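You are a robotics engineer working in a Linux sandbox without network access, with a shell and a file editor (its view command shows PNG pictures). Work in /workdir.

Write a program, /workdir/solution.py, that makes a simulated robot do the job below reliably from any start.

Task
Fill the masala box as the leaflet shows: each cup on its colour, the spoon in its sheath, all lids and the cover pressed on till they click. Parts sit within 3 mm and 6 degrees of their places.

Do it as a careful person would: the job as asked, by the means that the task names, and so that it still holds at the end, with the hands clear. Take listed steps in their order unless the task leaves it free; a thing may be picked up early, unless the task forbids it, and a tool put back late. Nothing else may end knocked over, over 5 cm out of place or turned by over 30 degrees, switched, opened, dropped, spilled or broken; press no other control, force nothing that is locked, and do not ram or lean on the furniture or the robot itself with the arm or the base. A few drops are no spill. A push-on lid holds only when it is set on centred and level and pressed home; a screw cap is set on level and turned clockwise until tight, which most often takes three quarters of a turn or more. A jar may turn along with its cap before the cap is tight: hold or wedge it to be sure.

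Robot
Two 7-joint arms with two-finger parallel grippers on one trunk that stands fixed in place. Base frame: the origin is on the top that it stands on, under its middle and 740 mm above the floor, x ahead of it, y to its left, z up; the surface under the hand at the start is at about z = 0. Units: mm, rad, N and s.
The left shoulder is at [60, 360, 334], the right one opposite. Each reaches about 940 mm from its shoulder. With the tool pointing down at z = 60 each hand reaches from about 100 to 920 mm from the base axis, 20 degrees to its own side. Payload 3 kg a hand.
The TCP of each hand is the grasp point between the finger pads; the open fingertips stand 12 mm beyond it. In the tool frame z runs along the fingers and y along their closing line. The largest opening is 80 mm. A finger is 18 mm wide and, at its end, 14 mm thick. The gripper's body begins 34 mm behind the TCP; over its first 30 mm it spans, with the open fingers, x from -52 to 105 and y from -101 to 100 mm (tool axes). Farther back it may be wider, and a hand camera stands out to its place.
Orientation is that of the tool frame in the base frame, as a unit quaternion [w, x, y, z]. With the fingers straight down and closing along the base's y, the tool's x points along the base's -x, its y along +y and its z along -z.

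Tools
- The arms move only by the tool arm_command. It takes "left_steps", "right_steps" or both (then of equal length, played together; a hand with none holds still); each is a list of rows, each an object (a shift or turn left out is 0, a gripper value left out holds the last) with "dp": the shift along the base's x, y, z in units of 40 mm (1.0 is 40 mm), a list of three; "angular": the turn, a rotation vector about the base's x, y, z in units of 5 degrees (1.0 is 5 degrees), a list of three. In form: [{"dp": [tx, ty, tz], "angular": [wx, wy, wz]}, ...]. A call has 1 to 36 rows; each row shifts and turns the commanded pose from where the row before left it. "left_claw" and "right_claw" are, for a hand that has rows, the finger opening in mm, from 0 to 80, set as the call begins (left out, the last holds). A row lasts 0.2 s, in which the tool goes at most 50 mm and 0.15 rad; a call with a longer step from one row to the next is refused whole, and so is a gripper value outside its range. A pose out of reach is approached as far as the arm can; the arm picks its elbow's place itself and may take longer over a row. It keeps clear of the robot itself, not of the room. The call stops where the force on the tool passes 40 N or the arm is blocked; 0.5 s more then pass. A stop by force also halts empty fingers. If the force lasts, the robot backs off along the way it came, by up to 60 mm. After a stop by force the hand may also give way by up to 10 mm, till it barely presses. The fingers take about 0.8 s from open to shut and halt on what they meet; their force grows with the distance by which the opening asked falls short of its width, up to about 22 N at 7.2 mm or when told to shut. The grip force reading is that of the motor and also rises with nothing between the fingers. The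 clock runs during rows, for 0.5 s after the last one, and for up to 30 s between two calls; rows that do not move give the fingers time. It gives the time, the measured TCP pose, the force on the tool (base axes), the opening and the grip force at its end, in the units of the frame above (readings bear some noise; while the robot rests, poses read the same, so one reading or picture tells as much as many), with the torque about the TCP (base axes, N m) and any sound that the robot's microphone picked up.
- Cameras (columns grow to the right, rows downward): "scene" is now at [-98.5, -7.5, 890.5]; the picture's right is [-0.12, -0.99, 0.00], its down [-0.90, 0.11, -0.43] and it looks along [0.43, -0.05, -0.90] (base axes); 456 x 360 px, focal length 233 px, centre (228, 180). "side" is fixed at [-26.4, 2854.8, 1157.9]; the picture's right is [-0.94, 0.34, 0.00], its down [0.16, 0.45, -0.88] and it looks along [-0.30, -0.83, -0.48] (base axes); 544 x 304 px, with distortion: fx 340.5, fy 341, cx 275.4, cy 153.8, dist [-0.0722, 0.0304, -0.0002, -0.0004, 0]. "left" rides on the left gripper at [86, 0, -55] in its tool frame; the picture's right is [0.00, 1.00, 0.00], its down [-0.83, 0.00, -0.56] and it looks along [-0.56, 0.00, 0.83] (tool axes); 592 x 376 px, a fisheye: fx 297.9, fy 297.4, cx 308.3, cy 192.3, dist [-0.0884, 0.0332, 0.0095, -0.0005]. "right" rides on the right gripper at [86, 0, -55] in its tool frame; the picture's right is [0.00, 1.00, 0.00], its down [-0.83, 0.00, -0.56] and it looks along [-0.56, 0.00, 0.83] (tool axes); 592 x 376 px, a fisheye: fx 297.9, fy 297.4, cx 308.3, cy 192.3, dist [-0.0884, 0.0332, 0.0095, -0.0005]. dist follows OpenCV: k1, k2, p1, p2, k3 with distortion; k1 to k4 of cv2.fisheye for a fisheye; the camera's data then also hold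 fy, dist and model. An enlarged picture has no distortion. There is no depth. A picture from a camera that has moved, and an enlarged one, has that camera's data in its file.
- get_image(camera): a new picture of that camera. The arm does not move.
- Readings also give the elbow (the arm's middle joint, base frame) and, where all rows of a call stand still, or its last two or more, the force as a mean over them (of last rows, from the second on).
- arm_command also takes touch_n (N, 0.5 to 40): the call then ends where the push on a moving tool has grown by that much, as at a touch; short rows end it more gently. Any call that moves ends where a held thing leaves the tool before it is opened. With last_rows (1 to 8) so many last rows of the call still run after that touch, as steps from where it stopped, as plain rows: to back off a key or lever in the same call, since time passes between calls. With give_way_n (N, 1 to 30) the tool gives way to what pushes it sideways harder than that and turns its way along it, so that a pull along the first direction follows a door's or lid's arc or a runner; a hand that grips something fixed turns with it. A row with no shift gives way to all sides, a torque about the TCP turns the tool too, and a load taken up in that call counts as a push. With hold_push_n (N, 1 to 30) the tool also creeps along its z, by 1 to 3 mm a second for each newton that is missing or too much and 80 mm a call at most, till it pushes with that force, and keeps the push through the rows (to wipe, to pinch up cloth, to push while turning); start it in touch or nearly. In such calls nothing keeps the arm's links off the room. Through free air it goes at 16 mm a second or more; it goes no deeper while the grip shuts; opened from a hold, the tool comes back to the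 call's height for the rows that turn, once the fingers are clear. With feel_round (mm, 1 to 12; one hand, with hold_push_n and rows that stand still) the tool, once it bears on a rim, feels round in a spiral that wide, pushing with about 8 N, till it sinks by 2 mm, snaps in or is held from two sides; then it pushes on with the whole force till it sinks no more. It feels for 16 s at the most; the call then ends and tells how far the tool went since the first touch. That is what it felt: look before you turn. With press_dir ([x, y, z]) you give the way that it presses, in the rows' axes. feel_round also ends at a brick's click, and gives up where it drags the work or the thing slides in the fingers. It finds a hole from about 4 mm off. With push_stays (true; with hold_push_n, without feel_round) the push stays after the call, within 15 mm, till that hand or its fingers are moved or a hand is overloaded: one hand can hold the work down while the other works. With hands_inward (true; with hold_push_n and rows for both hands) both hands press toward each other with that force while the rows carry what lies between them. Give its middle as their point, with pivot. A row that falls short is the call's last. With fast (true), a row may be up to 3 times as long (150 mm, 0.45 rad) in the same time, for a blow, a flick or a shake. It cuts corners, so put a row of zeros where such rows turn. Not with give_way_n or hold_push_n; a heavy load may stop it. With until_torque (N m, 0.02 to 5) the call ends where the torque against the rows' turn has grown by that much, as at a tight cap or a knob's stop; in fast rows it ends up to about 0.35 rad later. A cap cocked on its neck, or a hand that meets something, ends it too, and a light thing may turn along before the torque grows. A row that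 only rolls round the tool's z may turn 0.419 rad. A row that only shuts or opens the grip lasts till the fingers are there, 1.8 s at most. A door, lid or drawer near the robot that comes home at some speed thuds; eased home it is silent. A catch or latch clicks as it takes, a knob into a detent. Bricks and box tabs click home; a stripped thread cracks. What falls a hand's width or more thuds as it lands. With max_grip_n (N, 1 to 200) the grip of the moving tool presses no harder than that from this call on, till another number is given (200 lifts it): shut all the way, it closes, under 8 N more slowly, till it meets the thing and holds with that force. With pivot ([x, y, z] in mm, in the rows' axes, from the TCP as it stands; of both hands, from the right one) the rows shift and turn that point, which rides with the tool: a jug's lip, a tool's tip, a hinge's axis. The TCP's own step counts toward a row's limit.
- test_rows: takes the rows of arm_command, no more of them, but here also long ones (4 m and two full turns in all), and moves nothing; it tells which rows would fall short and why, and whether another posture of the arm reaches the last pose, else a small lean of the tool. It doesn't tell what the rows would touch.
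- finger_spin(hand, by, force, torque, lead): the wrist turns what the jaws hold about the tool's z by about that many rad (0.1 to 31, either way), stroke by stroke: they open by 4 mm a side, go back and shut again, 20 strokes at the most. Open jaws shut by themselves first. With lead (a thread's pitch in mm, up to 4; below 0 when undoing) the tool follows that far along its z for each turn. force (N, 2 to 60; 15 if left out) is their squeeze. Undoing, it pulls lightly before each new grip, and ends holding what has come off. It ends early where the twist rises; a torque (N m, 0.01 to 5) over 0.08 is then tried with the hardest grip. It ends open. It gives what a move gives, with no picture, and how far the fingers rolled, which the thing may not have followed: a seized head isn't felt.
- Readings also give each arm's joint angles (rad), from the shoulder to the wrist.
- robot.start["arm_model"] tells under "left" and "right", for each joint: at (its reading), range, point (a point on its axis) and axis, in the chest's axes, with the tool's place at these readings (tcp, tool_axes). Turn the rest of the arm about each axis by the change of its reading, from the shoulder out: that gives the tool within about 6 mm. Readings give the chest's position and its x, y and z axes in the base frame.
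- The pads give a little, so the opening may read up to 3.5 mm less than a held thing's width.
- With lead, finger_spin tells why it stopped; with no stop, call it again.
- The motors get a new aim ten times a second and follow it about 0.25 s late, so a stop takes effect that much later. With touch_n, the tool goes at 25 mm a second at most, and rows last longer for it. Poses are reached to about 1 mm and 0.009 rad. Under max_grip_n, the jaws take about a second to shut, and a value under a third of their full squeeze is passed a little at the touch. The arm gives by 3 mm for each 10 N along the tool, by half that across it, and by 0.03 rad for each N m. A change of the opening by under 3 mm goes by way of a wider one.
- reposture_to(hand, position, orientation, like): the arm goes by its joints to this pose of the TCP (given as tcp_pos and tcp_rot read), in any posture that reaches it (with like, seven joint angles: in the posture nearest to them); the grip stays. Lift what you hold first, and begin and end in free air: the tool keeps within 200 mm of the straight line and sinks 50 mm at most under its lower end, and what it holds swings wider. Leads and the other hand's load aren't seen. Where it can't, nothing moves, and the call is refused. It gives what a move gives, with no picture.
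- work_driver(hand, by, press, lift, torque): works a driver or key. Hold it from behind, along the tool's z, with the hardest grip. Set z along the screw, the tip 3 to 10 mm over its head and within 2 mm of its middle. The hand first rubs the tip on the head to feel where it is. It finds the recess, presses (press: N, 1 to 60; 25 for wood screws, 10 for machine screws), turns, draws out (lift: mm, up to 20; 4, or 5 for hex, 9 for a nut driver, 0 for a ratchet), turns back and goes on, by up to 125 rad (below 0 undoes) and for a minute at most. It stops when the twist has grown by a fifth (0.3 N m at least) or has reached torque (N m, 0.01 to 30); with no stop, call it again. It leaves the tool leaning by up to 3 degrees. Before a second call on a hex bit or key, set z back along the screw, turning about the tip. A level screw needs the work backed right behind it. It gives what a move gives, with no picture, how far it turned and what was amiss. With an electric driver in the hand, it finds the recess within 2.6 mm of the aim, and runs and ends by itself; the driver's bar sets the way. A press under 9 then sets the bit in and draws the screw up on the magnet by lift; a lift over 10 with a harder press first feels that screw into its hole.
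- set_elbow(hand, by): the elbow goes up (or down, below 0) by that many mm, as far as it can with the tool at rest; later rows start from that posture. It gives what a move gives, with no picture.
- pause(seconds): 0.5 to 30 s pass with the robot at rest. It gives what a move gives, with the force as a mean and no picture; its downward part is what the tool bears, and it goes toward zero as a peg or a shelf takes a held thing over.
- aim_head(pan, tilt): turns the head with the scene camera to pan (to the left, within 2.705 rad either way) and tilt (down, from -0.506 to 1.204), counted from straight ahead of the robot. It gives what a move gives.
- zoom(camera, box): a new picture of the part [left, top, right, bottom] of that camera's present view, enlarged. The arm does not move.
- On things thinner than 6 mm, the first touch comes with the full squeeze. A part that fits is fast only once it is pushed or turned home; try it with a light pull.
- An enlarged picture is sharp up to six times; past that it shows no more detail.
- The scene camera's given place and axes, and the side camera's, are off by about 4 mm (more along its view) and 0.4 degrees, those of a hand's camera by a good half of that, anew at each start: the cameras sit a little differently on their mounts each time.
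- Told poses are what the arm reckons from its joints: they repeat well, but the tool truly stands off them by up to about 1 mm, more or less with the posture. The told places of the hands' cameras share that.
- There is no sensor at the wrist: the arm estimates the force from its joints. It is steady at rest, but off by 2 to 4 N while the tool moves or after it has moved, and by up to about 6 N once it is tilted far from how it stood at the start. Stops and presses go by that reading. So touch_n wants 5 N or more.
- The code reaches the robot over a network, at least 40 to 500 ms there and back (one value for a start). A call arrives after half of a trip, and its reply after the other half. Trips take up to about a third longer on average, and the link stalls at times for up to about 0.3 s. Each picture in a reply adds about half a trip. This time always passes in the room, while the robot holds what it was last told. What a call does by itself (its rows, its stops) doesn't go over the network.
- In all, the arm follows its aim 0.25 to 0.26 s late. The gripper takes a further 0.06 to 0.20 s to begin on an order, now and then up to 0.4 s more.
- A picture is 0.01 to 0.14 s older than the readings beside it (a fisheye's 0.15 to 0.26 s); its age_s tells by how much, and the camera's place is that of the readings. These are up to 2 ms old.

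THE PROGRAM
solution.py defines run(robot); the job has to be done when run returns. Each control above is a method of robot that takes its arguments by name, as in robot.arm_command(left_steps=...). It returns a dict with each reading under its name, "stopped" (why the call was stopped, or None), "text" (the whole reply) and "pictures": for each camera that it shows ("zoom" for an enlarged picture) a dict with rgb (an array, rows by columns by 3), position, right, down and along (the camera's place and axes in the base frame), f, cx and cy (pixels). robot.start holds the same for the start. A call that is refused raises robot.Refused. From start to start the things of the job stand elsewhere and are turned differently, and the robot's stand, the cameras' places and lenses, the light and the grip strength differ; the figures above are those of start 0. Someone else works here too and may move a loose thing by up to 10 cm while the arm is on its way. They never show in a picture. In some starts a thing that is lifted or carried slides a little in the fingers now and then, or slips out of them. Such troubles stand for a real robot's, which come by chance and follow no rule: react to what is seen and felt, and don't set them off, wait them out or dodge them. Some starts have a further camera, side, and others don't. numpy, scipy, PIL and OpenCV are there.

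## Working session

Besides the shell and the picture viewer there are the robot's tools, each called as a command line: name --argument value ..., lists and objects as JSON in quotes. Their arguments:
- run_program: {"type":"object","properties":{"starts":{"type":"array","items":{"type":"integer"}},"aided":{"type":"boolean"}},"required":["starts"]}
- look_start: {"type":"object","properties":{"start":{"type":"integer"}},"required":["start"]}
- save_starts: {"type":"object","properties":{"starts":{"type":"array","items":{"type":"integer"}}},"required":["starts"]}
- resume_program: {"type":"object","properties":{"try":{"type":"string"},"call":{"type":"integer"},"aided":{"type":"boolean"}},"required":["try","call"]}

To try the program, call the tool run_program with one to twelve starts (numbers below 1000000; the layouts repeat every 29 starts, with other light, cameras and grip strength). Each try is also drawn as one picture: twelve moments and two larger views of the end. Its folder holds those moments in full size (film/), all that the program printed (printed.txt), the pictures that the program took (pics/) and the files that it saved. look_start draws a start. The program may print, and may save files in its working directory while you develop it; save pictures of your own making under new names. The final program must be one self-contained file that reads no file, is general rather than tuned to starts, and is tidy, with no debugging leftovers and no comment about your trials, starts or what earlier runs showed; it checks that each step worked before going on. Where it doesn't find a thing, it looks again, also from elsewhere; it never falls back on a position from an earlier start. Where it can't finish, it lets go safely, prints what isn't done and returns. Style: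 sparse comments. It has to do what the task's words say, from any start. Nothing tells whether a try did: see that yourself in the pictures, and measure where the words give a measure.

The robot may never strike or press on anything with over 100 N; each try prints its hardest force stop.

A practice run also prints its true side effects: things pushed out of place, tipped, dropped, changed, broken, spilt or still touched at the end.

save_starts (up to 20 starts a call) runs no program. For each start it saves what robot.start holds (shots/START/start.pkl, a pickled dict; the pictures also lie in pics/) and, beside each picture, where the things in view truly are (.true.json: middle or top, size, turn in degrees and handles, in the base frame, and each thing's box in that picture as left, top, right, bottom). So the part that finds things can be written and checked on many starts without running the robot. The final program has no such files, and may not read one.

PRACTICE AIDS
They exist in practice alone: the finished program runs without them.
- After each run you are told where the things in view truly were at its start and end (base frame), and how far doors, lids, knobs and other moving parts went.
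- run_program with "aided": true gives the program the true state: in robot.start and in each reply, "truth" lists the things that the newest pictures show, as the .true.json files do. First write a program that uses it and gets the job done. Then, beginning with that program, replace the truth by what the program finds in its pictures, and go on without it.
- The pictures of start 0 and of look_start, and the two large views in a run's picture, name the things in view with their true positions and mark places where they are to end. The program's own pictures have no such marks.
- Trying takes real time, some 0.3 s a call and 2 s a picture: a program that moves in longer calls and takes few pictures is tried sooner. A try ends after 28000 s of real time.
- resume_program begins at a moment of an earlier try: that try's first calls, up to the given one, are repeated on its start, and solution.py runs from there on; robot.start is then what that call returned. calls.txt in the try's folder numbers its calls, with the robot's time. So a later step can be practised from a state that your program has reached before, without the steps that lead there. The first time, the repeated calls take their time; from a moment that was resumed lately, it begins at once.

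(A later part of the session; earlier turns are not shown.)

```bash
cd /workdir; ls; ls dev dev/src runs | head -100; wc -l dev/src/*.py
```

```text
dev
pics
runs
shots
solution.py
start0
dev:
a.png
b.png
build.sh
collect.py
core.py
ctx.sh
data.py
debug.py
geo0.py
kin0.py
kin1.py
lib0.py
mont.py
rooms.pkl
sheet.py
sheet0.png
sheet1.png
shots.py
show.py
src
sub.py
t1.py
t10.py
t11.py
t12.py
t13.py
t14.py
t15.py
t16.py
t17.py
t18.py
t19.py
t2.py
t20.py
t21.py
t22.py
t3.py
t4.py
t5.py
t6.py
t7.py
t8.py
t9.py

dev/src:
00_head.py
10_view.py
20_world.py
22_fit.py
24_find.py
26_mount.py
30_arm.py
40_rig.py
50_eyes.py
55_grips.py
60_job.py

runs:
003_start0
004_start0
005_start0
006_start0
007_start11
007_start14
007_start22
007_start27
007_start9
008_start7
009_start7
010_start7
011_start116
011_start117
012_start118
012_start119
012_start120
012_start122
012_start125
012_start126
012_start127
012_start130
012_start137
012_start138
012_start140
012_start143
013_start2
014_start0
014_start1
014_start11
014_start14
014_start15
014_start2
014_start22
014_start27
014_start3
014_start4
014_start7
014_start9
   86 dev/src/00_head.py
   91 dev/src/10_view.py
  100 dev/src/20_world.py
  108 dev/src/22_fit.py
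  206 dev/src/24_find.py
   18 dev/src/26_mount.py
   95 dev/src/30_arm.py
  221 dev/src/40_rig.py
   58 dev/src/50_eyes.py
   51 dev/src/55_grips.py
  411 dev/src/60_job.py
 1445 total
```

```bash
cd /workdir; cat dev/src/00_head.py dev/src/10_view.py dev/src/20_world.py
```

```text
"""Fills the masala box: spoon into its sheath, each cup capped and set on its colour, cover on.

Units are mm, rad and N, in the robot's base frame.
"""
from copy import copy
from dataclasses import dataclass, field, replace
from functools import partial

import cv2
import numpy as np
from scipy.optimize import linear_sum_assignment
from scipy.sparse.csgraph import dijkstra
from scipy.spatial.transform import Rotation

UP = np.array([0.0, 0.0, 1.0])
DOWN = np.diag([-1.0, 1.0, -1.0])
YAWS = np.radians(np.arange(-180, 180, 20))


class Trouble(Exception):
    """A step did not work; it may be tried again after a new look."""


class NoWay(Trouble):
    """An arm cannot get to where it is wanted."""


class Lost(Trouble):
    """It is not known where a thing is."""


# ---------------------------------------------------------------- geometry

def unit(v):
    return v / np.linalg.norm(v, axis=-1, keepdims=True)


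def wrap(angle):
    return (angle + np.pi) % (2 * np.pi) - np.pi


def turn(vector):
    return Rotation.from_rotvec(vector).as_matrix()


def rot(axis, angle):
    """Rotation(s) about the x (0), y (1) or z (2) axis."""
    angle = np.asarray(angle, float)
    m = np.zeros(angle.shape + (3, 3))
    i, j = (axis + 1) % 3, (axis + 2) % 3
    m[..., axis, axis] = 1
    m[..., i, i] = m[..., j, j] = np.cos(angle)
    m[..., j, i] = np.sin(angle)
    m[..., i, j] = -np.sin(angle)
    return m


def between(a, b):
    return np.arccos(np.clip(np.sum(unit(a) * unit(b), -1), -1, 1))


def swing(a, b):
    """The smallest rotation that takes one direction to another."""
    about = np.cross(a, b)
    return turn(about / (np.linalg.norm(about) + 1e-12) * between(a, b))


def tool_down(yaw, pitch=0.0):
    """Fingers down; a pitch above 0 raises the camera and turns its view downward."""
    return rot(2, yaw) @ rot(1, pitch) @ DOWN


def apart(a, b):
    return np.linalg.norm((np.asarray(a) - b)[..., :2], axis=-1)


def place(points, origin, axes):
    """Points of a body (k, 3) at one or many poses."""
    return origin[..., None, :] + points @ np.swapaxes(axes, -1, -2)


def ring(radius, height, count):
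    a = np.arange(count) * 2 * np.pi / count
    return np.stack([radius * np.cos(a), radius * np.sin(a), np.full(count, float(height))], -1)


# ---------------------------------------------------------------- pictures

class Lens:
    """A camera at one place."""

    def __init__(self, picture, origin, axes):
        self.origin, self.axes = origin, axes
        self.size = np.array(picture["rgb"].shape[1::-1])
        self.focal = np.array([picture["f"], picture.get("fy", picture["f"])])
        self.centre = np.array([picture["cx"], picture["cy"]]) - 0.5
        self.fisheye = picture["dist"] if picture.get("model") == "fisheye" else None

    def project(self, points):
        local = (points - self.origin) @ self.axes
        across, depth = local[..., :2], local[..., 2:]
        if self.fisheye is None:
            return self.centre + self.focal * across / np.maximum(depth, 1)
        radius = np.linalg.norm(across, axis=-1, keepdims=True) + 1e-9
        angle = np.arctan2(radius, depth)
        return self.centre + self.focal * across / radius * angle * np.polyval([*self.fisheye[::-1], 1], angle ** 2)

    def pixel(self, point):
        """The size of a pixel at this point."""
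        return np.linalg.norm(point - self.origin) / self.focal[0]


class View(Lens):
    """A picture, its edges, and the part of it that is clear of the hand."""

    def __init__(self, picture, origin, axes):
        super().__init__(picture, origin, axes)
        self.rgb = picture["rgb"].astype(np.float32)
        self.clear = np.zeros(self.rgb.shape[:2], np.float32)
        self.clear[3:-3, 3:-3] = 1
        if self.fisheye is not None:
            rows, columns = np.indices(self.clear.shape)
            self.clear[np.hypot(columns - self.centre[0], rows - self.centre[1]) > 0.93 * self.focal[0]] = 0
        self.fields = {}

    def without(self, bodies):
        """The same view, less what these convex bodies hide."""
        view = copy(self)
        view.clear = self.clear.copy()
        for points in bodies:
            ahead = points[between(points - self.origin, self.axes[:, 2]) < 1.3]
            if len(ahead) > 2:
                cv2.fillConvexPoly(view.clear, cv2.convexHull(self.project(ahead).round().astype(np.int32)), 0)
        return view

    @staticmethod
    def sample(image, uv):
        if not uv.size:
            return np.zeros(uv.shape[:-1] + image.shape[2:], np.float32)
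        flat = uv.reshape(-1, 2).astype(np.float32)
        grid = np.pad(flat, ((0, -len(flat) % 256), (0, 0))).reshape(-1, 256, 2)
        values = cv2.remap(image, grid, None, cv2.INTER_LINEAR).reshape(-1, *image.shape[2:])
        return values[:len(flat)].reshape(uv.shape[:-1] + image.shape[2:])

    def colour(self, points):
        return self.sample(self.rgb, self.project(points))

    def shows(self, points):
        return self.sample(self.clear, self.project(points)) > 0.99

    def field(self, blur):
        if blur not in self.fields:
            if 0 not in self.fields:
                self.fields[0] = edge_field(self.rgb)
            self.fields[blur] = widened(self.fields[0], blur)
        return self.fields[blur]


def edge_field(rgb):
    """Thin edges, each as its doubled direction; all that are plain to see count alike."""
    smooth = cv2.GaussianBlur(rgb, None, 0.8)
    gx, gy = (cv2.Sobel(smooth, cv2.CV_32F, *order) / 8 for order in ((1, 0), (0, 1)))
    doubled = np.sum((gx + 1j * gy) ** 2, -1)
    strength = np.abs(doubled)
    normal = np.exp(0.5j * np.angle(doubled))
    rows, columns = np.indices(strength.shape)
    weight = strength / (strength + (0.025 * (smooth.mean(-1) + 40)) ** 2)
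    for side in (1, -1):
        beside = np.dstack([columns + side * normal.real, rows + side * normal.imag]).astype(np.float32)
        weight[strength < cv2.remap(strength, beside, None, cv2.INTER_LINEAR)] = 0
    return np.dstack([weight * (normal ** 2).real, weight * (normal ** 2).imag]).astype(np.float32)


def widened(edges, blur):
    return cv2.GaussianBlur(edges, None, blur) * np.float32(2.5 * blur)


# ---------------------------------------------------------------- the things

# Radius and height of the cylinder round each kind of thing.
SIZE = {"cup": (26.5, 37), "lid": (29.5, 24), "capped": (29.5, 54), "box": (100.5, 66),
        "cover": (105, 36), "spoon": (9, 58), "holder": (9, 20), "spot": (0, 0)}
WORK_AREA = ((40, 800), (-940, 620))
FLOOR_STEP = 5.0
BOARD_TOP = 12.0
LID_ON_CUP = 30.0
COVER_ON_BOX = 57.0
# The leaflet's order and seats, in the box's axes: x points at the sheath.
SEATS = {spice: rot(2, np.radians(angle)) @ [radius, 0, 4] for spice, radius, angle in (
    ("salt", 0, 0), ("chilli", 64, 30), ("pepper", 64, -30), ("cardamom", 64, 90), ("turmeric", 64, -90),
    ("fenugreek", 64, -150), ("coriander", 64, 150))}
SHEATH = np.array([85.8, 0.0, 4.0])
# Colours as log(red / green), log(green / blue), log(brightness).
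SPICE_TINTS = {"salt": (0.03, 0.03, 5.3), "chilli": (1.12, 0.28, 4.9), "pepper": (0.1, 0.05, 3.6),
               "cardamom": (-0.18, 0.68, 4.75), "turmeric": (0.31, 1.75, 5.2), "fenugreek": (0.5, 0.96, 4.9),
               "coriander": (0.31, 0.48, 4.8)}
LEAFLET_HEIGHT = 265.0
LEAFLET_NORMAL = unit(np.array([-265.0, 0.0, 193.0]))


@dataclass(eq=False)
class Thing:
    """A round thing, told by the middle of its foot and its axes."""
    kind: str
    pos: np.ndarray
    axes: np.ndarray = field(default_factory=lambda: np.eye(3))
    spice: str = None
    score: float = 0.0
    tint: np.ndarray = None

    @property
    def axis(self):
        return self.axes[:, 2]

    def at(self, height):
        return self.pos + height * self.axis

    @property
    def tilt(self):
        return between(self.axis, UP)

    def carried(self, origin, axes):
        """A thing given in these axes, as the base sees it."""
        return replace(self, pos=origin + axes @ self.pos, axes=axes @ self.axes)

    def seen_from(self, origin, axes):
        return replace(self, pos=(self.pos - origin) @ axes, axes=axes.T @ self.axes)

    def hull(self):
        radius, height = SIZE[self.kind]
        shoulder = height - {"lid": 14, "capped": 14, "cover": 24}.get(self.kind, 0)
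        foot = 4.5 if self.kind == "spoon" else radius + 0.5
        return place(np.vstack([ring(foot, 0, 16), ring(radius + 0.5, shoulder, 16), ring(8, height, 8)]), self.pos, self.axes)

    def gap(self, points, slim=False):
        """The distance to the thing; what is slim may reach into the box."""
        radius, height = SIZE[self.kind]
        d = points - self.pos
        h = d @ self.axis
        side = np.sqrt(np.maximum(np.sum(d * d, -1) - h * h, 0)) - radius
        if self.kind == "box" and slim:
            side = np.abs(side + 1) - 1
        gap = np.hypot(np.maximum(side, 0), np.maximum(h - height, 0))
        return gap + np.minimum(np.maximum(side, h - height), 0)


@dataclass
class Room:
    """What the arms have to keep clear of."""
    things: list = field(default_factory=list)
    back_wall: float = 670.0
    right_wall: float = -670.0
    leaflet: tuple = (480.0, -500.0, 250.0)
    floor: np.ndarray = None

    def gap(self, points, skip=(), slim=False):
        x, y, z = np.moveaxis(points, -1, 0)
        front, right, left = self.leaflet
        leaflet = np.max([(points - [front, 0, 0]) @ LEAFLET_NORMAL, right - y, y - left, z - LEAFLET_HEIGHT], 0)
        gap = np.min([leaflet, self.back_wall - x, y - self.right_wall], 0)
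        low = z < 200
        for thing in self.things:
            if thing not in skip:
                gap[low] = np.minimum(gap[low], thing.gap(points[low], slim))
        return gap

    def above_floor(self, points):
        """The height over the table where no board is near, else over a board."""
        if self.floor is None:
            return points[..., 2] - BOARD_TOP
        cell = np.clip(((points[..., :2] - self.floor[0, 0, :2]) / FLOOR_STEP).astype(int), 0, np.array(self.floor.shape[:2]) - 1)
        return points[..., 2] - np.minimum(3 * self.floor[cell[..., 0], cell[..., 1], 2], BOARD_TOP)

    def all(self, kind):
        return [t for t in self.things if t.kind == kind]
```

```bash
cd /workdir; cat dev/src/30_arm.py dev/src/40_rig.py
```

```text
# ---------------------------------------------------------------- the arms

UPPER_ARM = np.array([82.5, 0.0, 316.0])
FOREARM = np.array([-82.5, 0.0, 384.0])
WRIST_TO_TCP = np.array([-88.0, 0.0, 207.0])
# Balls (x, y, z, radius) round the links: shoulder, upper arm, elbow, forearm, wrist.
LINK_BALLS = [np.array(b, float) for b in (
    [(0, 60, 0, 62), (0, -60, 0, 62)],
    [(0, 0, 100, 62), (0, 0, 200, 62)],
    [(0, 55, 0, 60), (0, -55, 0, 60), (-82, 0, 110, 60)],
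    [(0, 0, -200, 58), (0, 60, -120, 50), (0, 75, -50, 50), (0, 70, 0, 55)],
    [(0, 0, 0, 52), (-88, 0, 0, 50), (-88, 0, 60, 47)])]
LINK_RADII = np.concatenate(LINK_BALLS)[:, 3]
WRIST_BALLS = 6
HAND_BODY = np.array(
    [(x, y, z) for x in (-22, 22) for y in np.linspace(-101, 101, 11) for z in (-34, -100)]
    + [(x, y, z) for x, z in ((-37, -40), (-52, -45), (-52, -64), (-52, -83), (94, -48), (107, -67), (70, -65))
       for y in (-18, 0, 18)], float)


def finger_points(opening):
    half = opening / 2
    return np.array([(s * x, t * (half + y), z) for s in (-1, 0, 1) for t in (-1, 1)
                     for x, y, z in ((9, 0, 12), (9, 14, 12), (10, 14, -3), (11, 22, -12), (13, 31, -22))])


def hand_bodies(opening):
    """Convex bodies round the fingers and the palm."""
    fingers = finger_points(opening)
    fingers = np.vstack([fingers, fingers * [1, 1, 0] - 34 * UP]) * [1.15, 1, 1]
    palm = np.array([(x, y, z) for x in (25, -25) for y in np.linspace(-105, 105, 15) for z in (-30, -60)], float)
    return [palm] + [np.vstack([fingers[s * fingers[:, 1] > 0] + [0, s * y, 1] for y in (-0.5, 2)]) for s in (1, -1)]


class Arm:
    """Kinematics of one arm, with what is known of its hand."""

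    def __init__(self, name, model, chest):
        self.name = name
        self.shoulder = np.add(chest, model["point"][0])
        self.low, self.high = np.array(model["range"]).T
        self.sign = np.ones(7)
        self.sign[::2] = np.sign(model["axis"][0][2])
        self.mount = None
        self.load = None
        self.opening = 80.0
        self.rest = None

    def forward(self, q):
        """TCP, tool axes and the middles of the link balls for rows of joint angles."""
        q = np.atleast_2d(q) * self.sign
        r1 = rot(2, q[:, 0])
        r3 = r1 @ rot(1, q[:, 1]) @ rot(2, q[:, 2])
        r4 = r3 @ rot(1, q[:, 3])
        r5 = r4 @ rot(2, q[:, 4])
        r6 = r5 @ rot(1, q[:, 5])
        shoulder = np.tile(self.shoulder, (len(q), 1))
        elbow = shoulder + r3 @ UPPER_ARM
        wrist = elbow + r4 @ FOREARM
        frames = zip(LINK_BALLS, (shoulder, shoulder, elbow, wrist, wrist), (r1, r3, r4, r5, r6))
        balls = np.concatenate([place(b[:, :3], origin, axes) for b, origin, axes in frames], 1)
        return wrist + r6 @ WRIST_TO_TCP, r6 @ rot(2, q[:, 6]), balls

    def inverse(self, tcp, axes, roll):
        """Joint angles (4 branches, n, 7) for n poses, each with its last joint given; NaN if none."""
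        r6 = axes @ rot(2, -roll)
        reach = tcp - self.shoulder - r6 @ WRIST_TO_TCP
        a, b = np.linalg.norm(UPPER_ARM), np.linalg.norm(FOREARM)
        v6 = np.einsum("nij,ni->nj", r6, reach)
        found = []
        with np.errstate(invalid="ignore"):
            q4 = (np.arccos((np.sum(reach ** 2, -1) - a * a - b * b) / (2 * a * b))
                  + between(UPPER_ARM, UP) + between(FOREARM, UP))
            v4 = rot(1, -q4) @ UPPER_ARM + FOREARM
            for s in (1, -1):
                q6 = s * np.arccos(v4[:, 2] / np.hypot(v6[:, 0], v6[:, 2])) - np.arctan2(v6[:, 0], v6[:, 2])
                v5 = np.einsum("nij,nj->ni", rot(1, q6), v6)
                q5 = np.arctan2(0, v4[:, 0]) - np.arctan2(v5[:, 1], v5[:, 0])
                r3 = r6 @ rot(1, -q6) @ rot(2, -q5) @ rot(1, -q4)
                for t in (1, -1):
                    found.append(np.stack([
                        np.arctan2(t * r3[:, 1, 2], t * r3[:, 0, 2]), t * np.arccos(r3[:, 2, 2]),
                        np.arctan2(t * r3[:, 2, 1], -t * r3[:, 2, 0]), q4, q5, q6, roll], -1))
        middle = (self.low + self.high) / 2
        return wrap(np.array(found) * self.sign - middle) + middle

    def plain_roll(self, tcp, axes):
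        """The last joint's angle that puts the wrist between the shoulder and the tool."""
        outward = np.einsum("nij,ni->nj", axes, (tcp - self.shoulder) * [1, 1, 0])
        return -np.arctan2(-outward[:, 1], -outward[:, 0])

    def slack(self, q):
        return np.nan_to_num(np.minimum(q - self.low, self.high - q).min(-1), nan=-1.0)


# ---------------------------------------------------------------- moving

REST = np.array([330.0, 520.0, 520.0])


@dataclass
class Approach:
    """The tool's way from free air, through a gate, to where it works."""
    axes: np.ndarray
    start: np.ndarray
    gate: np.ndarray
    end: np.ndarray
    cost: float = 0.0


def pose_only(axes, tcp, cost=0.0):
    return Approach(axes, tcp, tcp, tcp, cost)


class Rig:
    """Moves the arms without touching the room."""

    def __init__(self, robot, room):
        self.robot, self.room, self.state = robot, room, robot.start
        self.arms = [Arm(name, robot.start["arm_model"][name], robot.start["chest position"])
                     for name in ("left", "right")]
        self.random = np.random.default_rng(0)
        self.failed = []
        for arm, side in zip(self.arms, (1, -1)):
            tcp, axes = REST[None] * [1, side, 1], tool_down([0.0])
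            options = arm.inverse(tcp, axes, arm.plain_roll(tcp, axes))[:, 0]
            arm.rest = min(options[arm.slack(options) > 0.1], key=lambda q: abs(q[2]) + abs(q[4]))

    def read(self, arm, what):
        return np.array(self.state[f"{arm.name}_{what}"])

    def pose(self, arm):
        return self.read(arm, "tcp_pos"), Rotation.from_quat(np.roll(self.read(arm, "tcp_rot"), -1)).as_matrix()

    def joints(self, arm):
        return self.read(arm, "joint angles")

    def other(self, arm):
        return self.arms[arm is self.arms[0]]

    def gaps(self, arm, q, other_q, opening, load=None, skip=()):
        """For rows of joint angles: the distances to the room and to the robot itself."""
        tcp, axes, balls = arm.forward(q)
        body = HAND_BODY if load is None else np.vstack([HAND_BODY, load.hull()])
        hand = place(np.vstack([body, finger_points(opening)]), tcp, axes)
        points = np.concatenate([balls[:, 4:], hand], 1)
        radii = np.concatenate([LINK_RADII[4:], np.zeros(hand.shape[1])])
        wide = len(LINK_RADII) - 4 + len(body)
        room = np.hstack([self.room.gap(points[:, :wide], skip) - radii[:wide], self.room.gap(points[:, wide:], skip, True),
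                          self.room.above_floor(hand[:, :len(body)])]).min(1)
        far = len(LINK_RADII) - 4 - WRIST_BALLS
        own = np.minimum(self.column_gap(points[:, far:], arm.shoulder, 68) - radii[far:],
                         self.ball_gap(points[:, far:], balls[:, :3], LINK_RADII[:3]) - radii[far:]).min(1)
        other = self.other(arm)
        other_tcp, other_axes, other_balls = other.forward(other_q)
        other_hand = place(np.array([(0, -70, -55), (0, 70, -55), (0, 0, -25), (80, 0, -55)]), other_tcp, other_axes)
        rest = np.min([
            self.ball_gap(points, np.concatenate([other_balls, other_hand], 1), np.r_[LINK_RADII, [55] * 4]) - 20,
            self.column_gap(points, other.shoulder, 75), self.column_gap(points, np.array([-10, 0, 950]), 65)], 0)
        return room, np.minimum(own, (rest - radii).min(1))

    @staticmethod
    def column_gap(points, top, radius):
        return np.hypot(apart(points, top), np.maximum(points[..., 2] - top[2], 0)) - radius

    @staticmethod
    def ball_gap(points, middles, radii):
        return np.min([np.linalg.norm(points - middles[:, None, k], axis=-1) - r for k, r in enumerate(radii)], 0)

    def postures(self, arm, approaches, opening, skip=(), nearness=0.4, enough=4):
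        """The feasible approaches as (cost, approach, joint angles at its start), best first."""
        spread = np.radians(np.arange(-180, 180, 10))
        which = np.repeat(np.arange(len(approaches)), len(spread))
        axes, start, gate, end, cost = (np.array([getattr(a, k) for a in approaches], float)[which]
                                        for k in ("axes", "start", "gate", "end", "cost"))
        for way in self.failed:
            cost += 3 * ((np.linalg.norm(end - way.end, axis=1) < 20) & (np.abs(axes - way.axes).max((1, 2)) < 0.5))
        roll = arm.plain_roll(end, axes) + np.tile(spread, len(approaches))
        q = np.array([arm.inverse(tcp, axes, roll) for tcp in (start, gate, end)])
        slack, sweep = arm.slack(q).min(0), np.ptp(q, axis=0)
        branch, i = np.nonzero((slack > 0.07) & (sweep[..., 3:].max(-1) < 0.8))
        q, slack, sweep = q[:, branch, i], slack[branch, i], sweep[branch, i]
        cost = (cost[i] + 5 * np.maximum(0.3 - slack, 0) + 0.6 * np.abs(q[2, :, 2]) + 0.4 * np.abs(q[2, :, 4])
                + 0.5 * sweep.max(1, initial=0) + nearness * np.abs(q[0] - self.joints(arm)).max(1, initial=0))
        found, other_q = {}, self.other(arm).rest
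        for batch in np.array_split(np.argsort(cost), max(1, len(cost) // 60)):
            if not len(batch) or (len(found) >= enough and cost[batch[0]] > min(f[0] for f in found.values())):
                break
            room, own = np.minimum(self.gaps(arm, q[0, batch], other_q, opening, arm.load, skip),
                                   self.gaps(arm, q[2, batch], other_q, opening, None, skip))
            total = cost[batch] + 0.15 * np.maximum(20 - room, 0) + 0.15 * np.maximum(42 - own, 0)
            for k in np.nonzero((room > 2) & (own > 27))[0]:
                n = which[i[batch[k]]]
                if total[k] < found.get(n, [np.inf])[0]:
                    found[n] = (total[k], approaches[n], q[0, batch[k]])
        return sorted(found.values(), key=lambda f: f[0])

    def route(self, arm, goal):
        """Joint angles to pass through on a clear way to the goal, by a lazily checked road map."""
        start = self.joints(arm)
        gaps = partial(self.gaps, arm, other_q=self.joints(self.other(arm)), opening=arm.opening, load=arm.load)
        upright = arm.load.axes if arm.load else DOWN
        tcp, axes, _ = arm.forward([start, goal])
        room, own = gaps([start, goal])
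        least_room, least_own = min(15, room.min() - 1), min(38, own.min() - 2)
        lowest = min(tcp[:, 2].min() - 15, 130)
        lean = 1.2 if arm.load is None else 0.3 if arm.load.kind == "cup" else 0.7
        lean = max(lean, between(axes @ upright[:, 2], UP).max() + 0.05)

        def fine(q):
            p, r, _ = arm.forward(q)
            a, b = gaps(q)
            return (a > least_room) & (b > least_own) & (p[:, 2] > lowest) & (between(r @ upright[:, 2], UP) < lean)

        def clear(a, b):
            return fine(np.linspace(a, b, int(np.abs(a - b).max() / 0.04) + 3)[1:-1]).all()

        if clear(start, goal):
            return [goal]
        n = 6000
        share = self.random.uniform(-0.1, 1.1, (n, 1))
        via = tcp[0] + share * (tcp[1] - tcp[0]) + self.random.normal(size=(n, 3)) * [70, 70, 50] + [15, 0, 25]
        level = rot(2, self.random.uniform(-np.pi, np.pi, n)) @ upright.T
        nodes = arm.inverse(via, level, self.random.uniform(-np.pi, np.pi, n)).reshape(-1, 7)
        nodes = nodes[arm.slack(nodes) > 0.1]
        detour = np.linalg.norm(nodes - start, axis=1) + np.linalg.norm(nodes - goal, axis=1)
        nodes = nodes[np.argsort(detour * self.random.uniform(1, 1.5, len(nodes)))[:700]]
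        nodes = np.vstack([start, goal, nodes[fine(nodes)][:350]])
        length = np.linalg.norm(nodes[:, None] - nodes, axis=-1)
        cost, passed = length + 0.25 * length ** 2 + 0.5, set()
        for _ in range(400):
            _, before = dijkstra(cost, indices=0, return_predecessors=True)
            if before[1] < 0:
                break
            way = [1]
            while way[0]:
                way.insert(0, before[way[0]])
            for a, b in zip(way, way[1:]):
                if (a, b) not in passed and not clear(nodes[a], nodes[b]):
                    cost[a, b] = cost[b, a] = 0
                    break
                passed.add((a, b))
            else:
                k, short = 0, []
                while way[k] != 1:
                    k = next(j for j in range(len(way) - 1, k, -1) if j == k + 1 or clear(nodes[way[k]], nodes[way[j]]))
                    short.append(nodes[way[k]])
                return short
        raise NoWay(f"no clear way for the {arm.name} arm")

    def call(self, arm, control, **arguments):
        """Runs one of the robot's controls and makes sure that the hand still has its load."""
        try:
            self.state = getattr(self.robot, control)(**arguments)
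        except self.robot.Refused as why:
            raise NoWay(f"{control} was refused: {why}")
        arm.opening = max(float(self.read(arm, "width")), 0.0)
        if arm.load and (arm.opening < 4 or "left the" in (self.state["stopped"] or "")):
            kind, arm.load = arm.load.kind, None
            raise Lost(f"the {kind} slipped out of the {arm.name} hand")
        return self.state

    def travel(self, arm, goal):
        if np.abs(goal - self.joints(arm)).max() < 0.02:
            return
        for q in self.route(arm, goal):
            tcp, axes, _ = arm.forward(q)
            orientation = np.roll(Rotation.from_matrix(axes[0]).as_quat(), 1)
            self.call(arm, "reposture_to", hand=arm.name, position=tcp[0].tolist(),
                      orientation=orientation.tolist(), like=q.tolist())
            if self.state["stopped"]:
                raise Trouble(self.state["stopped"])

    def park(self, arm):
        if np.abs(arm.rest - self.joints(arm)).max() > 0.15:
            self.travel(arm, arm.rest)

    def rows(self, arm, legs, axes):
        """Rows from the tool's pose through (place, row length) pairs; the first leg also turns it."""
        here, now = self.pose(arm)
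        spin, rows = Rotation.from_matrix(axes @ now.T).as_rotvec(), []
        for there, step in legs:
            n = int(max(1, np.ceil(np.linalg.norm(there - here) / step), np.ceil(np.linalg.norm(spin) / 0.1)))
            rows += [{"dp": ((there - here) / n / 40).tolist(), "angular": (np.degrees(spin) / n / 5).tolist()}] * n
            here, spin = there, np.zeros(3)
        return {f"{arm.name}_steps": rows}

    def reaches(self, arm, way):
        rows = self.rows(arm, [(way.gate, 25), (way.end, 25)], way.axes)
        return "every row is in reach" in self.robot.test_rows(**rows)["text"]

    def go(self, arm, approaches, skip=()):
        """Goes to the start of the best approach that the arm can follow."""
        self.park(self.other(arm))
        why = f"the {arm.name} arm cannot get there"
        for _, way, q in self.postures(arm, approaches, arm.opening, skip)[:6]:
            try:
                self.travel(arm, q)
            except NoWay as trouble:
                why = trouble
                continue
            if way.end is way.start or self.reaches(arm, way):
                return way
        raise NoWay(why)

    def slide(self, arm, legs, axes=None, **options):
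        """Straight moves; tells whether something stopped them."""
        self.call(arm, "arm_command", **self.rows(arm, legs, self.pose(arm)[1] if axes is None else axes), **options)
        return bool(self.state["stopped"]) or "hand out of reach" in self.state["text"]

    def stay(self, arm, rows=1, **options):
        self.call(arm, "arm_command", **{f"{arm.name}_steps": [{}] * rows}, **options)

    def grip(self, arm, opening, force=200):
        self.stay(arm, **{f"{arm.name}_claw": float(opening)}, max_grip_n=force)
        return arm.opening
```

```bash
cd /workdir; cat dev/src/22_fit.py dev/src/24_find.py dev/src/26_mount.py
```

```text
# ---------------------------------------------------------------- fitting shapes to pictures

ALL, NEAR, FAR = 0, 1, -1


def circle(radius, height, count, side=ALL):
    """Rows of point, tangent, outward normal and the side from which it is seen."""
    out = ring(1, 0, count)
    return np.hstack([ring(radius, height, count), np.cross(UP, out), out, np.full((count, 1), side)])


def bowl_rim(count=32):
    """The upright oval of the spoon's bowl, which is open toward -x."""
    c, s, _ = ring(1, 0, count).T
    return np.stack([0 * c - 2, 8.3 * c, 47 + 11.2 * s, 0 * c, -8.3 * s, 11.2 * c, 0 * c, c, s, 0 * c], 1)


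def raised(shape, offset):
    return shape + np.r_[offset, np.zeros(7)]


SHAPES = {
    "cup": np.vstack([circle(24.55, 37, 40), circle(26.42, 35.8, 40), circle(26.5, 26.4, 24, NEAR),
                      circle(26.6, 11.5, 24, NEAR), circle(24.6, 30, 20, FAR)]),
    "lid": np.vstack([circle(24.5, 10, 40), circle(28.5, 10, 24), circle(29.5, 8.6, 32), circle(6.7, 23, 20),
                      circle(29.5, 0, 12, NEAR), circle(26.8, 1.3, 8, FAR)]),
    "cover": np.vstack([circle(93.7, 12, 72), circle(102.3, 12, 36), circle(104.5, 9.3, 60), circle(13, 33, 16)]),
    "rim": np.vstack([circle(98.5, 66, 48), circle(100, 66, 60)]),
    "disc": circle(25.2, 0, 24),
    "sheath": np.vstack([circle(5, 23, 12), circle(8.7, 23, 12)]),
    "holder": np.vstack([circle(9, 20, 32), circle(6.1, 20, 16), circle(9, 0, 12, NEAR)]),
    "spoon": bowl_rim(),
}
SHAPES["cup wall"] = np.vstack([circle(26.6, 11.5, 24, NEAR), circle(26.3, 0.7, 24, NEAR)])
SHAPES["capped"] = np.vstack([raised(SHAPES["lid"][:-8], UP * LID_ON_CUP), SHAPES["cup wall"]])


def spoon_shape(view, spoon):
    """The bowl's rim, the handle's tip, and the handle's sides as this camera sees them."""
    sight = (view.origin - spoon.at(20)) @ spoon.axes
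    side = unit(np.cross(UP, sight))
    flanks = [np.r_[s * 4 * side + height * UP, UP, s * side, ALL] for s in (1, -1) for height in np.linspace(1, 25, 13)]
    tip = circle(3.9, 0.3, 32, NEAR)
    return np.vstack([bowl_rim(), flanks, tip, tip])


def outline(view, shape, pos, axes):
    """A shape's points, their normals across the line of sight, and how well each faces the camera."""
    points, along, out = (shape[:, k:k + 3] @ np.swapaxes(axes, -1, -2) for k in (0, 3, 6))
    points = points + pos[..., None, :]
    sight = unit(view.origin - points)
    across = unit(np.cross(along, sight))
    facing = np.clip(6 * np.sum(sight * out, -1) * shape[:, 9] - 0.6, 0, 1)
    return points, across, np.where(shape[:, 9] == ALL, 1, facing)


def pull(view, points, across, blur):
    """For each point: how well it lies on an edge, how far off that edge is, and whether it is in view."""
    uv = view.project(points)
    step = view.project(points + across) - uv
    scale = np.linalg.norm(step, axis=-1)
    normal = step / scale[..., None]
    x, y = normal[..., 0], normal[..., 1]
    edge = view.sample(view.field(blur), uv + np.multiply.outer([-0.7 * blur, 0, 0.7 * blur], normal))
    behind, here, ahead = np.maximum(edge[..., 0] * (x * x - y * y) + edge[..., 1] * 2 * x * y, 0)
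    offset = 2.4 * blur * (ahead - behind) / (behind + here + ahead + 0.05) / scale
    return np.minimum(here, 1), offset, view.sample(view.clear, uv)


def agreement(view, shape, thing, blur=1.0):
    """The share of a shape that lies on edges; it counts less when most of it is out of view."""
    points, across, seen = outline(view, shape, thing.pos, thing.axes)
    match, _, clear = pull(view, points, across, blur)
    return np.sum(seen * clear * match, -1) / np.maximum(np.sum(seen * clear, -1), 0.4 * seen.sum(-1) + 1)


def fit(view, thing, leeway, shape=None, basis=np.eye(3), starts=40):
    """The best pose near a thing's. The leeway is three shifts and three turns along the basis."""
    shape = SHAPES[thing.kind] if shape is None else shape
    leeway, pixel = np.asarray(leeway, float), view.pixel(thing.pos)
    pivot = np.median(shape[:, 2])
    random = np.random.default_rng(0)
    change = random.uniform(-0.8, 0.8, (starts, 6))
    change[::3, 3:5] = change[0] = 0
    coarse = int(np.clip(np.round(np.log2(leeway[:2].max() / pixel / 4)), 1, 4))
    for blur in 2.0 ** np.r_[coarse:0:-1, 1, 0]:
        for last in (False, False, False, True):
            axes = turn(change[:, 3:] * leeway[3:] @ basis.T) @ thing.axes
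            middle = thing.at(pivot) + change[:, :3] * leeway[:3] @ basis.T
            points, across, seen = outline(view, shape, middle - pivot * axes[..., 2], axes)
            match, offset, clear = pull(view, points, across, blur)
            shown = seen * clear
            if last:
                break
            slope = np.concatenate([across @ basis, np.cross(points - middle[:, None], across) @ basis], -1) * leeway
            weighted = np.swapaxes(slope * (shown * match)[..., None], 1, 2) / (blur * pixel) ** 2
            firmness = weighted @ slope + np.eye(6)
            change += np.linalg.solve(firmness, weighted @ offset[..., None] - change[..., None])[..., 0]
            change = np.clip(change, -1.2, 1.2)
        best = np.argsort(-np.sum(shown * (match - 0.3), 1))[:starts // 4]
        # Rims have several edges side by side: jolt the good poses by about that spacing.
        jolt = np.linalg.solve(np.swapaxes(np.linalg.cholesky(firmness[best]), 1, 2), random.normal(size=(len(best), 6, 3)))
        jolt *= 0.9 * np.sqrt(np.sum(shown * match, 1))[best, None, None] / (blur * pixel) / 2
        change = np.vstack([change[best], *(change[best] + np.moveaxis(np.clip(jolt, -0.7, 0.7), 2, 0))])
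    found = replace(thing, pos=middle[best[0]] - pivot * axes[best[0], :, 2], axes=axes[best[0]])
    return replace(found, score=agreement(view, shape, found))


# ---------------------------------------------------------------- finding things

def tint(rgb):
    red, green, blue = np.moveaxis(np.log(rgb + 8), -1, 0)
    return np.stack([red - green, green - blue, np.log(rgb.max(-1) + 8)], -1)


def floor_kinds(rgb):
    """Where the table and where a board shows."""
    warm, yellow, bright = np.moveaxis(tint(rgb), -1, 0)
    return ((warm < -0.07) & (warm > -0.3) & (yellow > 0.02) & (yellow < 0.26),
            (warm > 0.1) & (warm < 0.38) & (yellow > -0.02) & (yellow < 0.2) & (bright > 3.5) & (bright < 4.85))


def from_above(view, height, step, slant=0.95):
    """A level grid of points under the camera, their colours, and which of them are seen."""
    reach = (view.origin[2] - height) * np.tan(slant)
    x, y = (np.arange(max(low, middle - reach), min(high, middle + reach), step)
            for middle, (low, high) in zip(view.origin, WORK_AREA))
    points = np.stack(np.broadcast_arrays(x[:, None], y, height), -1)
    uv = view.project(points)
    return points, view.sample(view.rgb, uv), (view.sample(view.clear, uv) > 0.99) & (apart(points, view.origin) < reach)


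def peaks(score, least, spacing, most):
    top = (score >= cv2.dilate(score, np.ones((spacing, spacing)))) & (score > least)
    return np.argwhere(top)[np.argsort(-score[top])[:most]]


def ring_places(view, radius, height, least, most):
    """Where a level or tilted ring of this radius may lie."""
    step = 1.5 if radius < 50 else 2.5
    points, rgb, seen = from_above(view, height, step)
    edges = widened(edge_field(rgb) * seen[..., None], 2.0)
    edges /= np.maximum(np.linalg.norm(edges, axis=-1, keepdims=True), 1)
    half, round_, best = int(radius / step) + 3, ring(1, 0, 360)[:, :2], 0
    for squash, angle in [(1, 0)] + [(0.8, a) for a in np.radians([0, 45, 90, 135]) if radius < 50]:
        axes = rot(2, angle)[:2, :2]
        cells = np.round(round_ * [squash, 1] @ axes.T * radius / step).astype(int) + half
        x, y = unit(round_ / [squash, 1] @ axes.T).T
        kernel = np.zeros((2 * half + 1, 2 * half + 1, 2), np.float32)
        np.add.at(kernel, (cells[:, 1], cells[:, 0]), np.stack([x * x - y * y, 2 * x * y], 1) / 360)
        best = np.maximum(best, sum(cv2.filter2D(edges[..., k], -1, kernel[..., k], borderType=cv2.BORDER_CONSTANT)
                                    for k in (0, 1)))
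    return [points[i, j] for i, j in peaks(best * seen, least, 2 * half - 5, most)]


def on_floor(view, point, radius):
    around = point * [1, 1, 0] + ring(radius, 6, 36)
    return np.sum(np.any(floor_kinds(view.colour(around)), 0) & view.shows(around)) > 8


def tint_gap(seen, spice):
    return np.linalg.norm((seen - SPICE_TINTS[spice]) * [1, 0.7, 0.3], axis=-1)


def filling(view, cup):
    """The colour of what is in a cup."""
    return tint(np.median(view.colour(place(np.vstack([ring(r, 31, 24) for r in (9, 13, 16)]), cup.pos, cup.axes)), 0))


def settle(view, thing, leeway, starts=40):
    """Fits a thing that stands on the table, on a board, or tilted on a board's edge."""
    top = np.median(SHAPES[thing.kind][:, 2])
    sight = view.origin - thing.at(top)

    def standing(height):
        return replace(thing, axes=np.eye(3), pos=thing.at(top) + sight * (height + top - thing.at(top)[2]) / sight[2] - top * UP)

    lean = 0.15 if thing.kind == "cover" else 0.5
    loose = [fit(view, guess, [leeway, leeway, 6, lean, lean, 0], starts=starts) for guess in (standing(8), thing)]
    fits = [fit(view, standing(height), [leeway, leeway, 0.2, 0, 0, 0], starts=12) for height in (0, BOARD_TOP)]
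    if thing.kind == "cover":
        return max(fits + loose, key=lambda t: t.score)
    return max(fits + [t for t in loose if t.tilt > 0.06], key=lambda t: t.score - 0.02 * (t.tilt > 0))


def small_things(view, kinds):
    """Cups, lids and capped cups, each with the colour in it."""
    for spot in ring_places(view, 26, 25, 0.3, 16):
        sight = view.origin - spot
        if between(sight, UP) < 0.8 and on_floor(view, spot, 40):
            fits = []
            for kind in kinds:
                top = np.median(SHAPES[kind][:, 2])
                guess = Thing(kind, spot + sight * (top + 6 - spot[2]) / sight[2] - top * UP)
                fits.append(fit(view, guess, [12, 12, 8, 0.5, 0.5, 0], starts=20))
            best = max(fits, key=lambda t: t.score)
            if best.score > 0.57 and view.shows(best.at(20) + ring(28, 0, 20)).mean() > 0.7:
                yield replace(best, pos=best.pos + sight * max(-best.pos[2], 0) / sight[2], tint=filling(view, best))


def hidden_in_box(points, eye, seated):
    """Which points are hidden by the wall or by seated cups; all in the box's axes."""
    def lifted(height):
        return points + (eye - points) * (np.maximum(height - points[..., 2:], 0) / (eye[2] - points[..., 2:]))

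    hidden = apart(lifted(66), np.zeros(3)) > 98
    for spice in seated:
        for height in (15, 30, 43):
            hidden |= (points[..., 2] < 30) & (apart(lifted(height), SEATS[spice]) < 29.5)
    return hidden


def box_inside(view, box, seated):
    """The edges in the box that can be seen: free seats and the lids of seated cups."""
    shape = np.vstack([raised(SHAPES["lid"][:-20:2], seat + UP * LID_ON_CUP) if spice in seated
                       else raised(SHAPES["disc"], seat) for spice, seat in SEATS.items()])
    return shape[~hidden_in_box(shape[:, :3], (view.origin - box.pos) @ box.axes, seated)]


def fit_box(view, box, seated, leeway):
    inside = box_inside(view, box, seated)
    box = fit(view, box, leeway, np.vstack([SHAPES["rim"], inside]), starts=16)
    return replace(box, score=min(agreement(view, shape, box) for shape in (SHAPES["rim"], inside)))


def seat_tints(view, box, seated):
    """The colour at each seat that can be seen."""
    eye, tints = (view.origin - box.pos) @ box.axes, {}
    for spice, seat in SEATS.items():
        spots = seat + ring(18, 30 * (spice in seated), 20)
        points = place(spots, box.pos, box.axes)
        seen = view.shows(points) & ~hidden_in_box(spots, eye, seated)
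        if seen.sum() > 8:
            tints[spice] = tint(np.median(view.colour(points[seen]), 0))
    return tints


def boxes(view, seated):
    for spot in ring_places(view, 99, 66, 0.3, 2):
        rim = fit(view, Thing("box", spot * [1, 1, 0]), [12, 12, 3, 0, 0, 0], SHAPES["rim"], starts=8)
        options = []
        for yaw in np.radians(np.arange(0, 360, 6)):
            box = replace(rim, axes=rot(2, yaw))
            gaps = [min(tint_gap(seen, spice), 0.7) for spice, seen in seat_tints(view, box, seated).items()]
            if len(gaps) > 3:
                options.append((np.mean(gaps) - 0.2 * agreement(view, box_inside(view, box, seated), box, 4.0), yaw))
        if options and rim.score > 0.4:
            box = fit_box(view, replace(rim, axes=rot(2, min(options)[1])), seated, [6, 6, 3, 0, 0, 0.15])
            if box.score > 0.45:
                yield box


def covers(view):
    for spot in ring_places(view, 99, 20, 0.3, 2):
        cover = fit(view, Thing("cover", spot - 12 * UP), [14, 14, 8, 0.15, 0.15, 0], starts=20)
        if cover.score > 0.55 and on_floor(view, spot, 60):
            yield cover


def holders(view):
    points, rgb, seen = from_above(view, BOARD_TOP + 20, 1.5, 0.7)
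    warm, yellow, bright = np.moveaxis(tint(rgb), -1, 0)
    wood = seen & (warm > 0.08) & (warm < 0.32) & (yellow > 0.22) & (yellow < 0.6) & (bright > 4.5)
    share = [cv2.blur(wood.astype(np.float32), (size, size)) for size in (13, 31)]
    for i, j in peaks(share[0] - 2 * share[1], 0.12, 21, 5):
        holder = fit(view, Thing("holder", points[i, j] - 20 * UP), [7, 7, 0, 0, 0, 0], starts=12)
        if holder.score > 0.5 and on_floor(view, holder.pos, 20):
            yield holder


def best_of(sightings, spacing):
    """One thing for each place, from (view, thing) pairs: the clearest sighting of the likeliest kind."""
    def worth(pair):
        return pair[1].score - 0.3 * between(pair[0].origin - pair[1].pos, UP) ** 2

    things, rest = [], sorted(sightings, key=worth, reverse=True)
    while rest:
        middle = rest[0][1].at(20)
        same = [pair for pair in rest if apart(pair[1].at(20), middle) < spacing]
        rest = [pair for pair in rest if apart(pair[1].at(20), middle) >= spacing]
        things.append(max(same, key=lambda pair: sum((worth(p) - 0.4) ** 2 for p in same if p[1].kind == pair[1].kind))[1])
    return things


def name_cups(cups, spices):
    """Gives each spice the cup of its colour."""
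    if not cups or not spices:
        return []
    cost = np.array([[tint_gap(cup.tint, spice) - 0.3 * cup.score for spice in spices] for cup in cups])
    return [replace(cups[i], spice=spices[j]) for i, j in zip(*linear_sum_assignment(np.minimum(cost, 0.3)))
            if cost[i, j] < 0.3]


def map_room(views, room):
    """Finds the boards, the walls and the leaflet from where table and boards were seen."""
    x, y = (np.arange(low, high, FLOOR_STEP) for low, high in WORK_AREA)
    points = np.stack(np.broadcast_arrays(x[:, None], y, 4.0), -1)
    table, board = np.any([np.array(floor_kinds(view.colour(points))) & view.shows(points) for view in views], 0)
    table, board = (cv2.morphologyEx(m.astype(np.uint8), cv2.MORPH_OPEN, np.ones((3, 3))) for m in (table, board))
    soft = [cv2.GaussianBlur(m.astype(np.float32), None, 20 / FLOOR_STEP) for m in (table & ~board, board & ~table)]
    room.floor = np.dstack([points[..., :2], BOARD_TOP * (soft[1] + 1e-3) / (soft[0] + soft[1] + 2e-3)])
    free = (table | board) > 0
    room.right_wall = y[np.argmax(free[(x > 150) & (x < 600)].mean(0) > 0.4)]
    room.back_wall = x[np.nonzero(free.sum(1) > 100 / FLOOR_STEP)[0].max(initial=len(x) // 2)]
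    for thing in room.things:
        free |= apart(points, thing.pos) < SIZE[thing.kind][0] + 8
    taken = ~free & (x[:, None] > 400) & (x[:, None] < room.back_wall - 60) & (y > room.right_wall + 20) & (y < 480)
    taken = cv2.morphologyEx(taken.astype(np.uint8), cv2.MORPH_OPEN, np.ones((11, 41)))
    count, labels, stats, _ = cv2.connectedComponentsWithStats(taken)
    if count > 1:
        rows, columns = np.nonzero(labels == 1 + np.argmax(stats[1:, cv2.CC_STAT_AREA]))
        room.leaflet = (x[rows.min()] - 5, y[columns.min()] - 10, y[columns.max()] + 10)


def mount_error(shots, box):
    """How a hand camera is shifted and turned on its mount (tool axes), from (view, tool axes) of the empty box."""
    leeway = np.r_[3, 3, 3, 0.006, 0.006, 0.006, 20, 20, 0.1]
    change, views = np.zeros(9), [copy(view) for view, _ in shots]
    for blur in np.repeat([8.0, 4.0, 2.0, 1.0], 5):
        firmness, force = np.diag(leeway ** -2.0), -change / leeway ** 2
        moved = replace(box, pos=box.pos * [1, 1, 0] + [*change[6:8], 0], axes=rot(2, change[8]) @ box.axes)
        for view, (told, tool) in zip(views, shots):
            view.origin, view.axes = told.origin + tool @ change[:3], turn(tool @ change[3:6]) @ told.axes
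            shape = np.vstack([SHAPES["rim"], box_inside(view, moved, ())])
            points, across, seen = outline(view, shape, moved.pos, moved.axes)
            match, offset, clear = pull(view, points, across, blur)
            slope = np.hstack([-across @ tool, -np.cross(points - view.origin, across) @ tool,
                               across[:, :2], np.cross(points - moved.pos, across)[:, 2:]])
            weighted = slope.T * seen * clear * match / (blur * view.pixel(moved.pos)) ** 2
            firmness, force = firmness + weighted @ slope, force + weighted @ offset
        change += np.linalg.solve(firmness, force)
    return change[:6], replace(moved, score=min(agreement(view, SHAPES["rim"], moved) for view in views))
```

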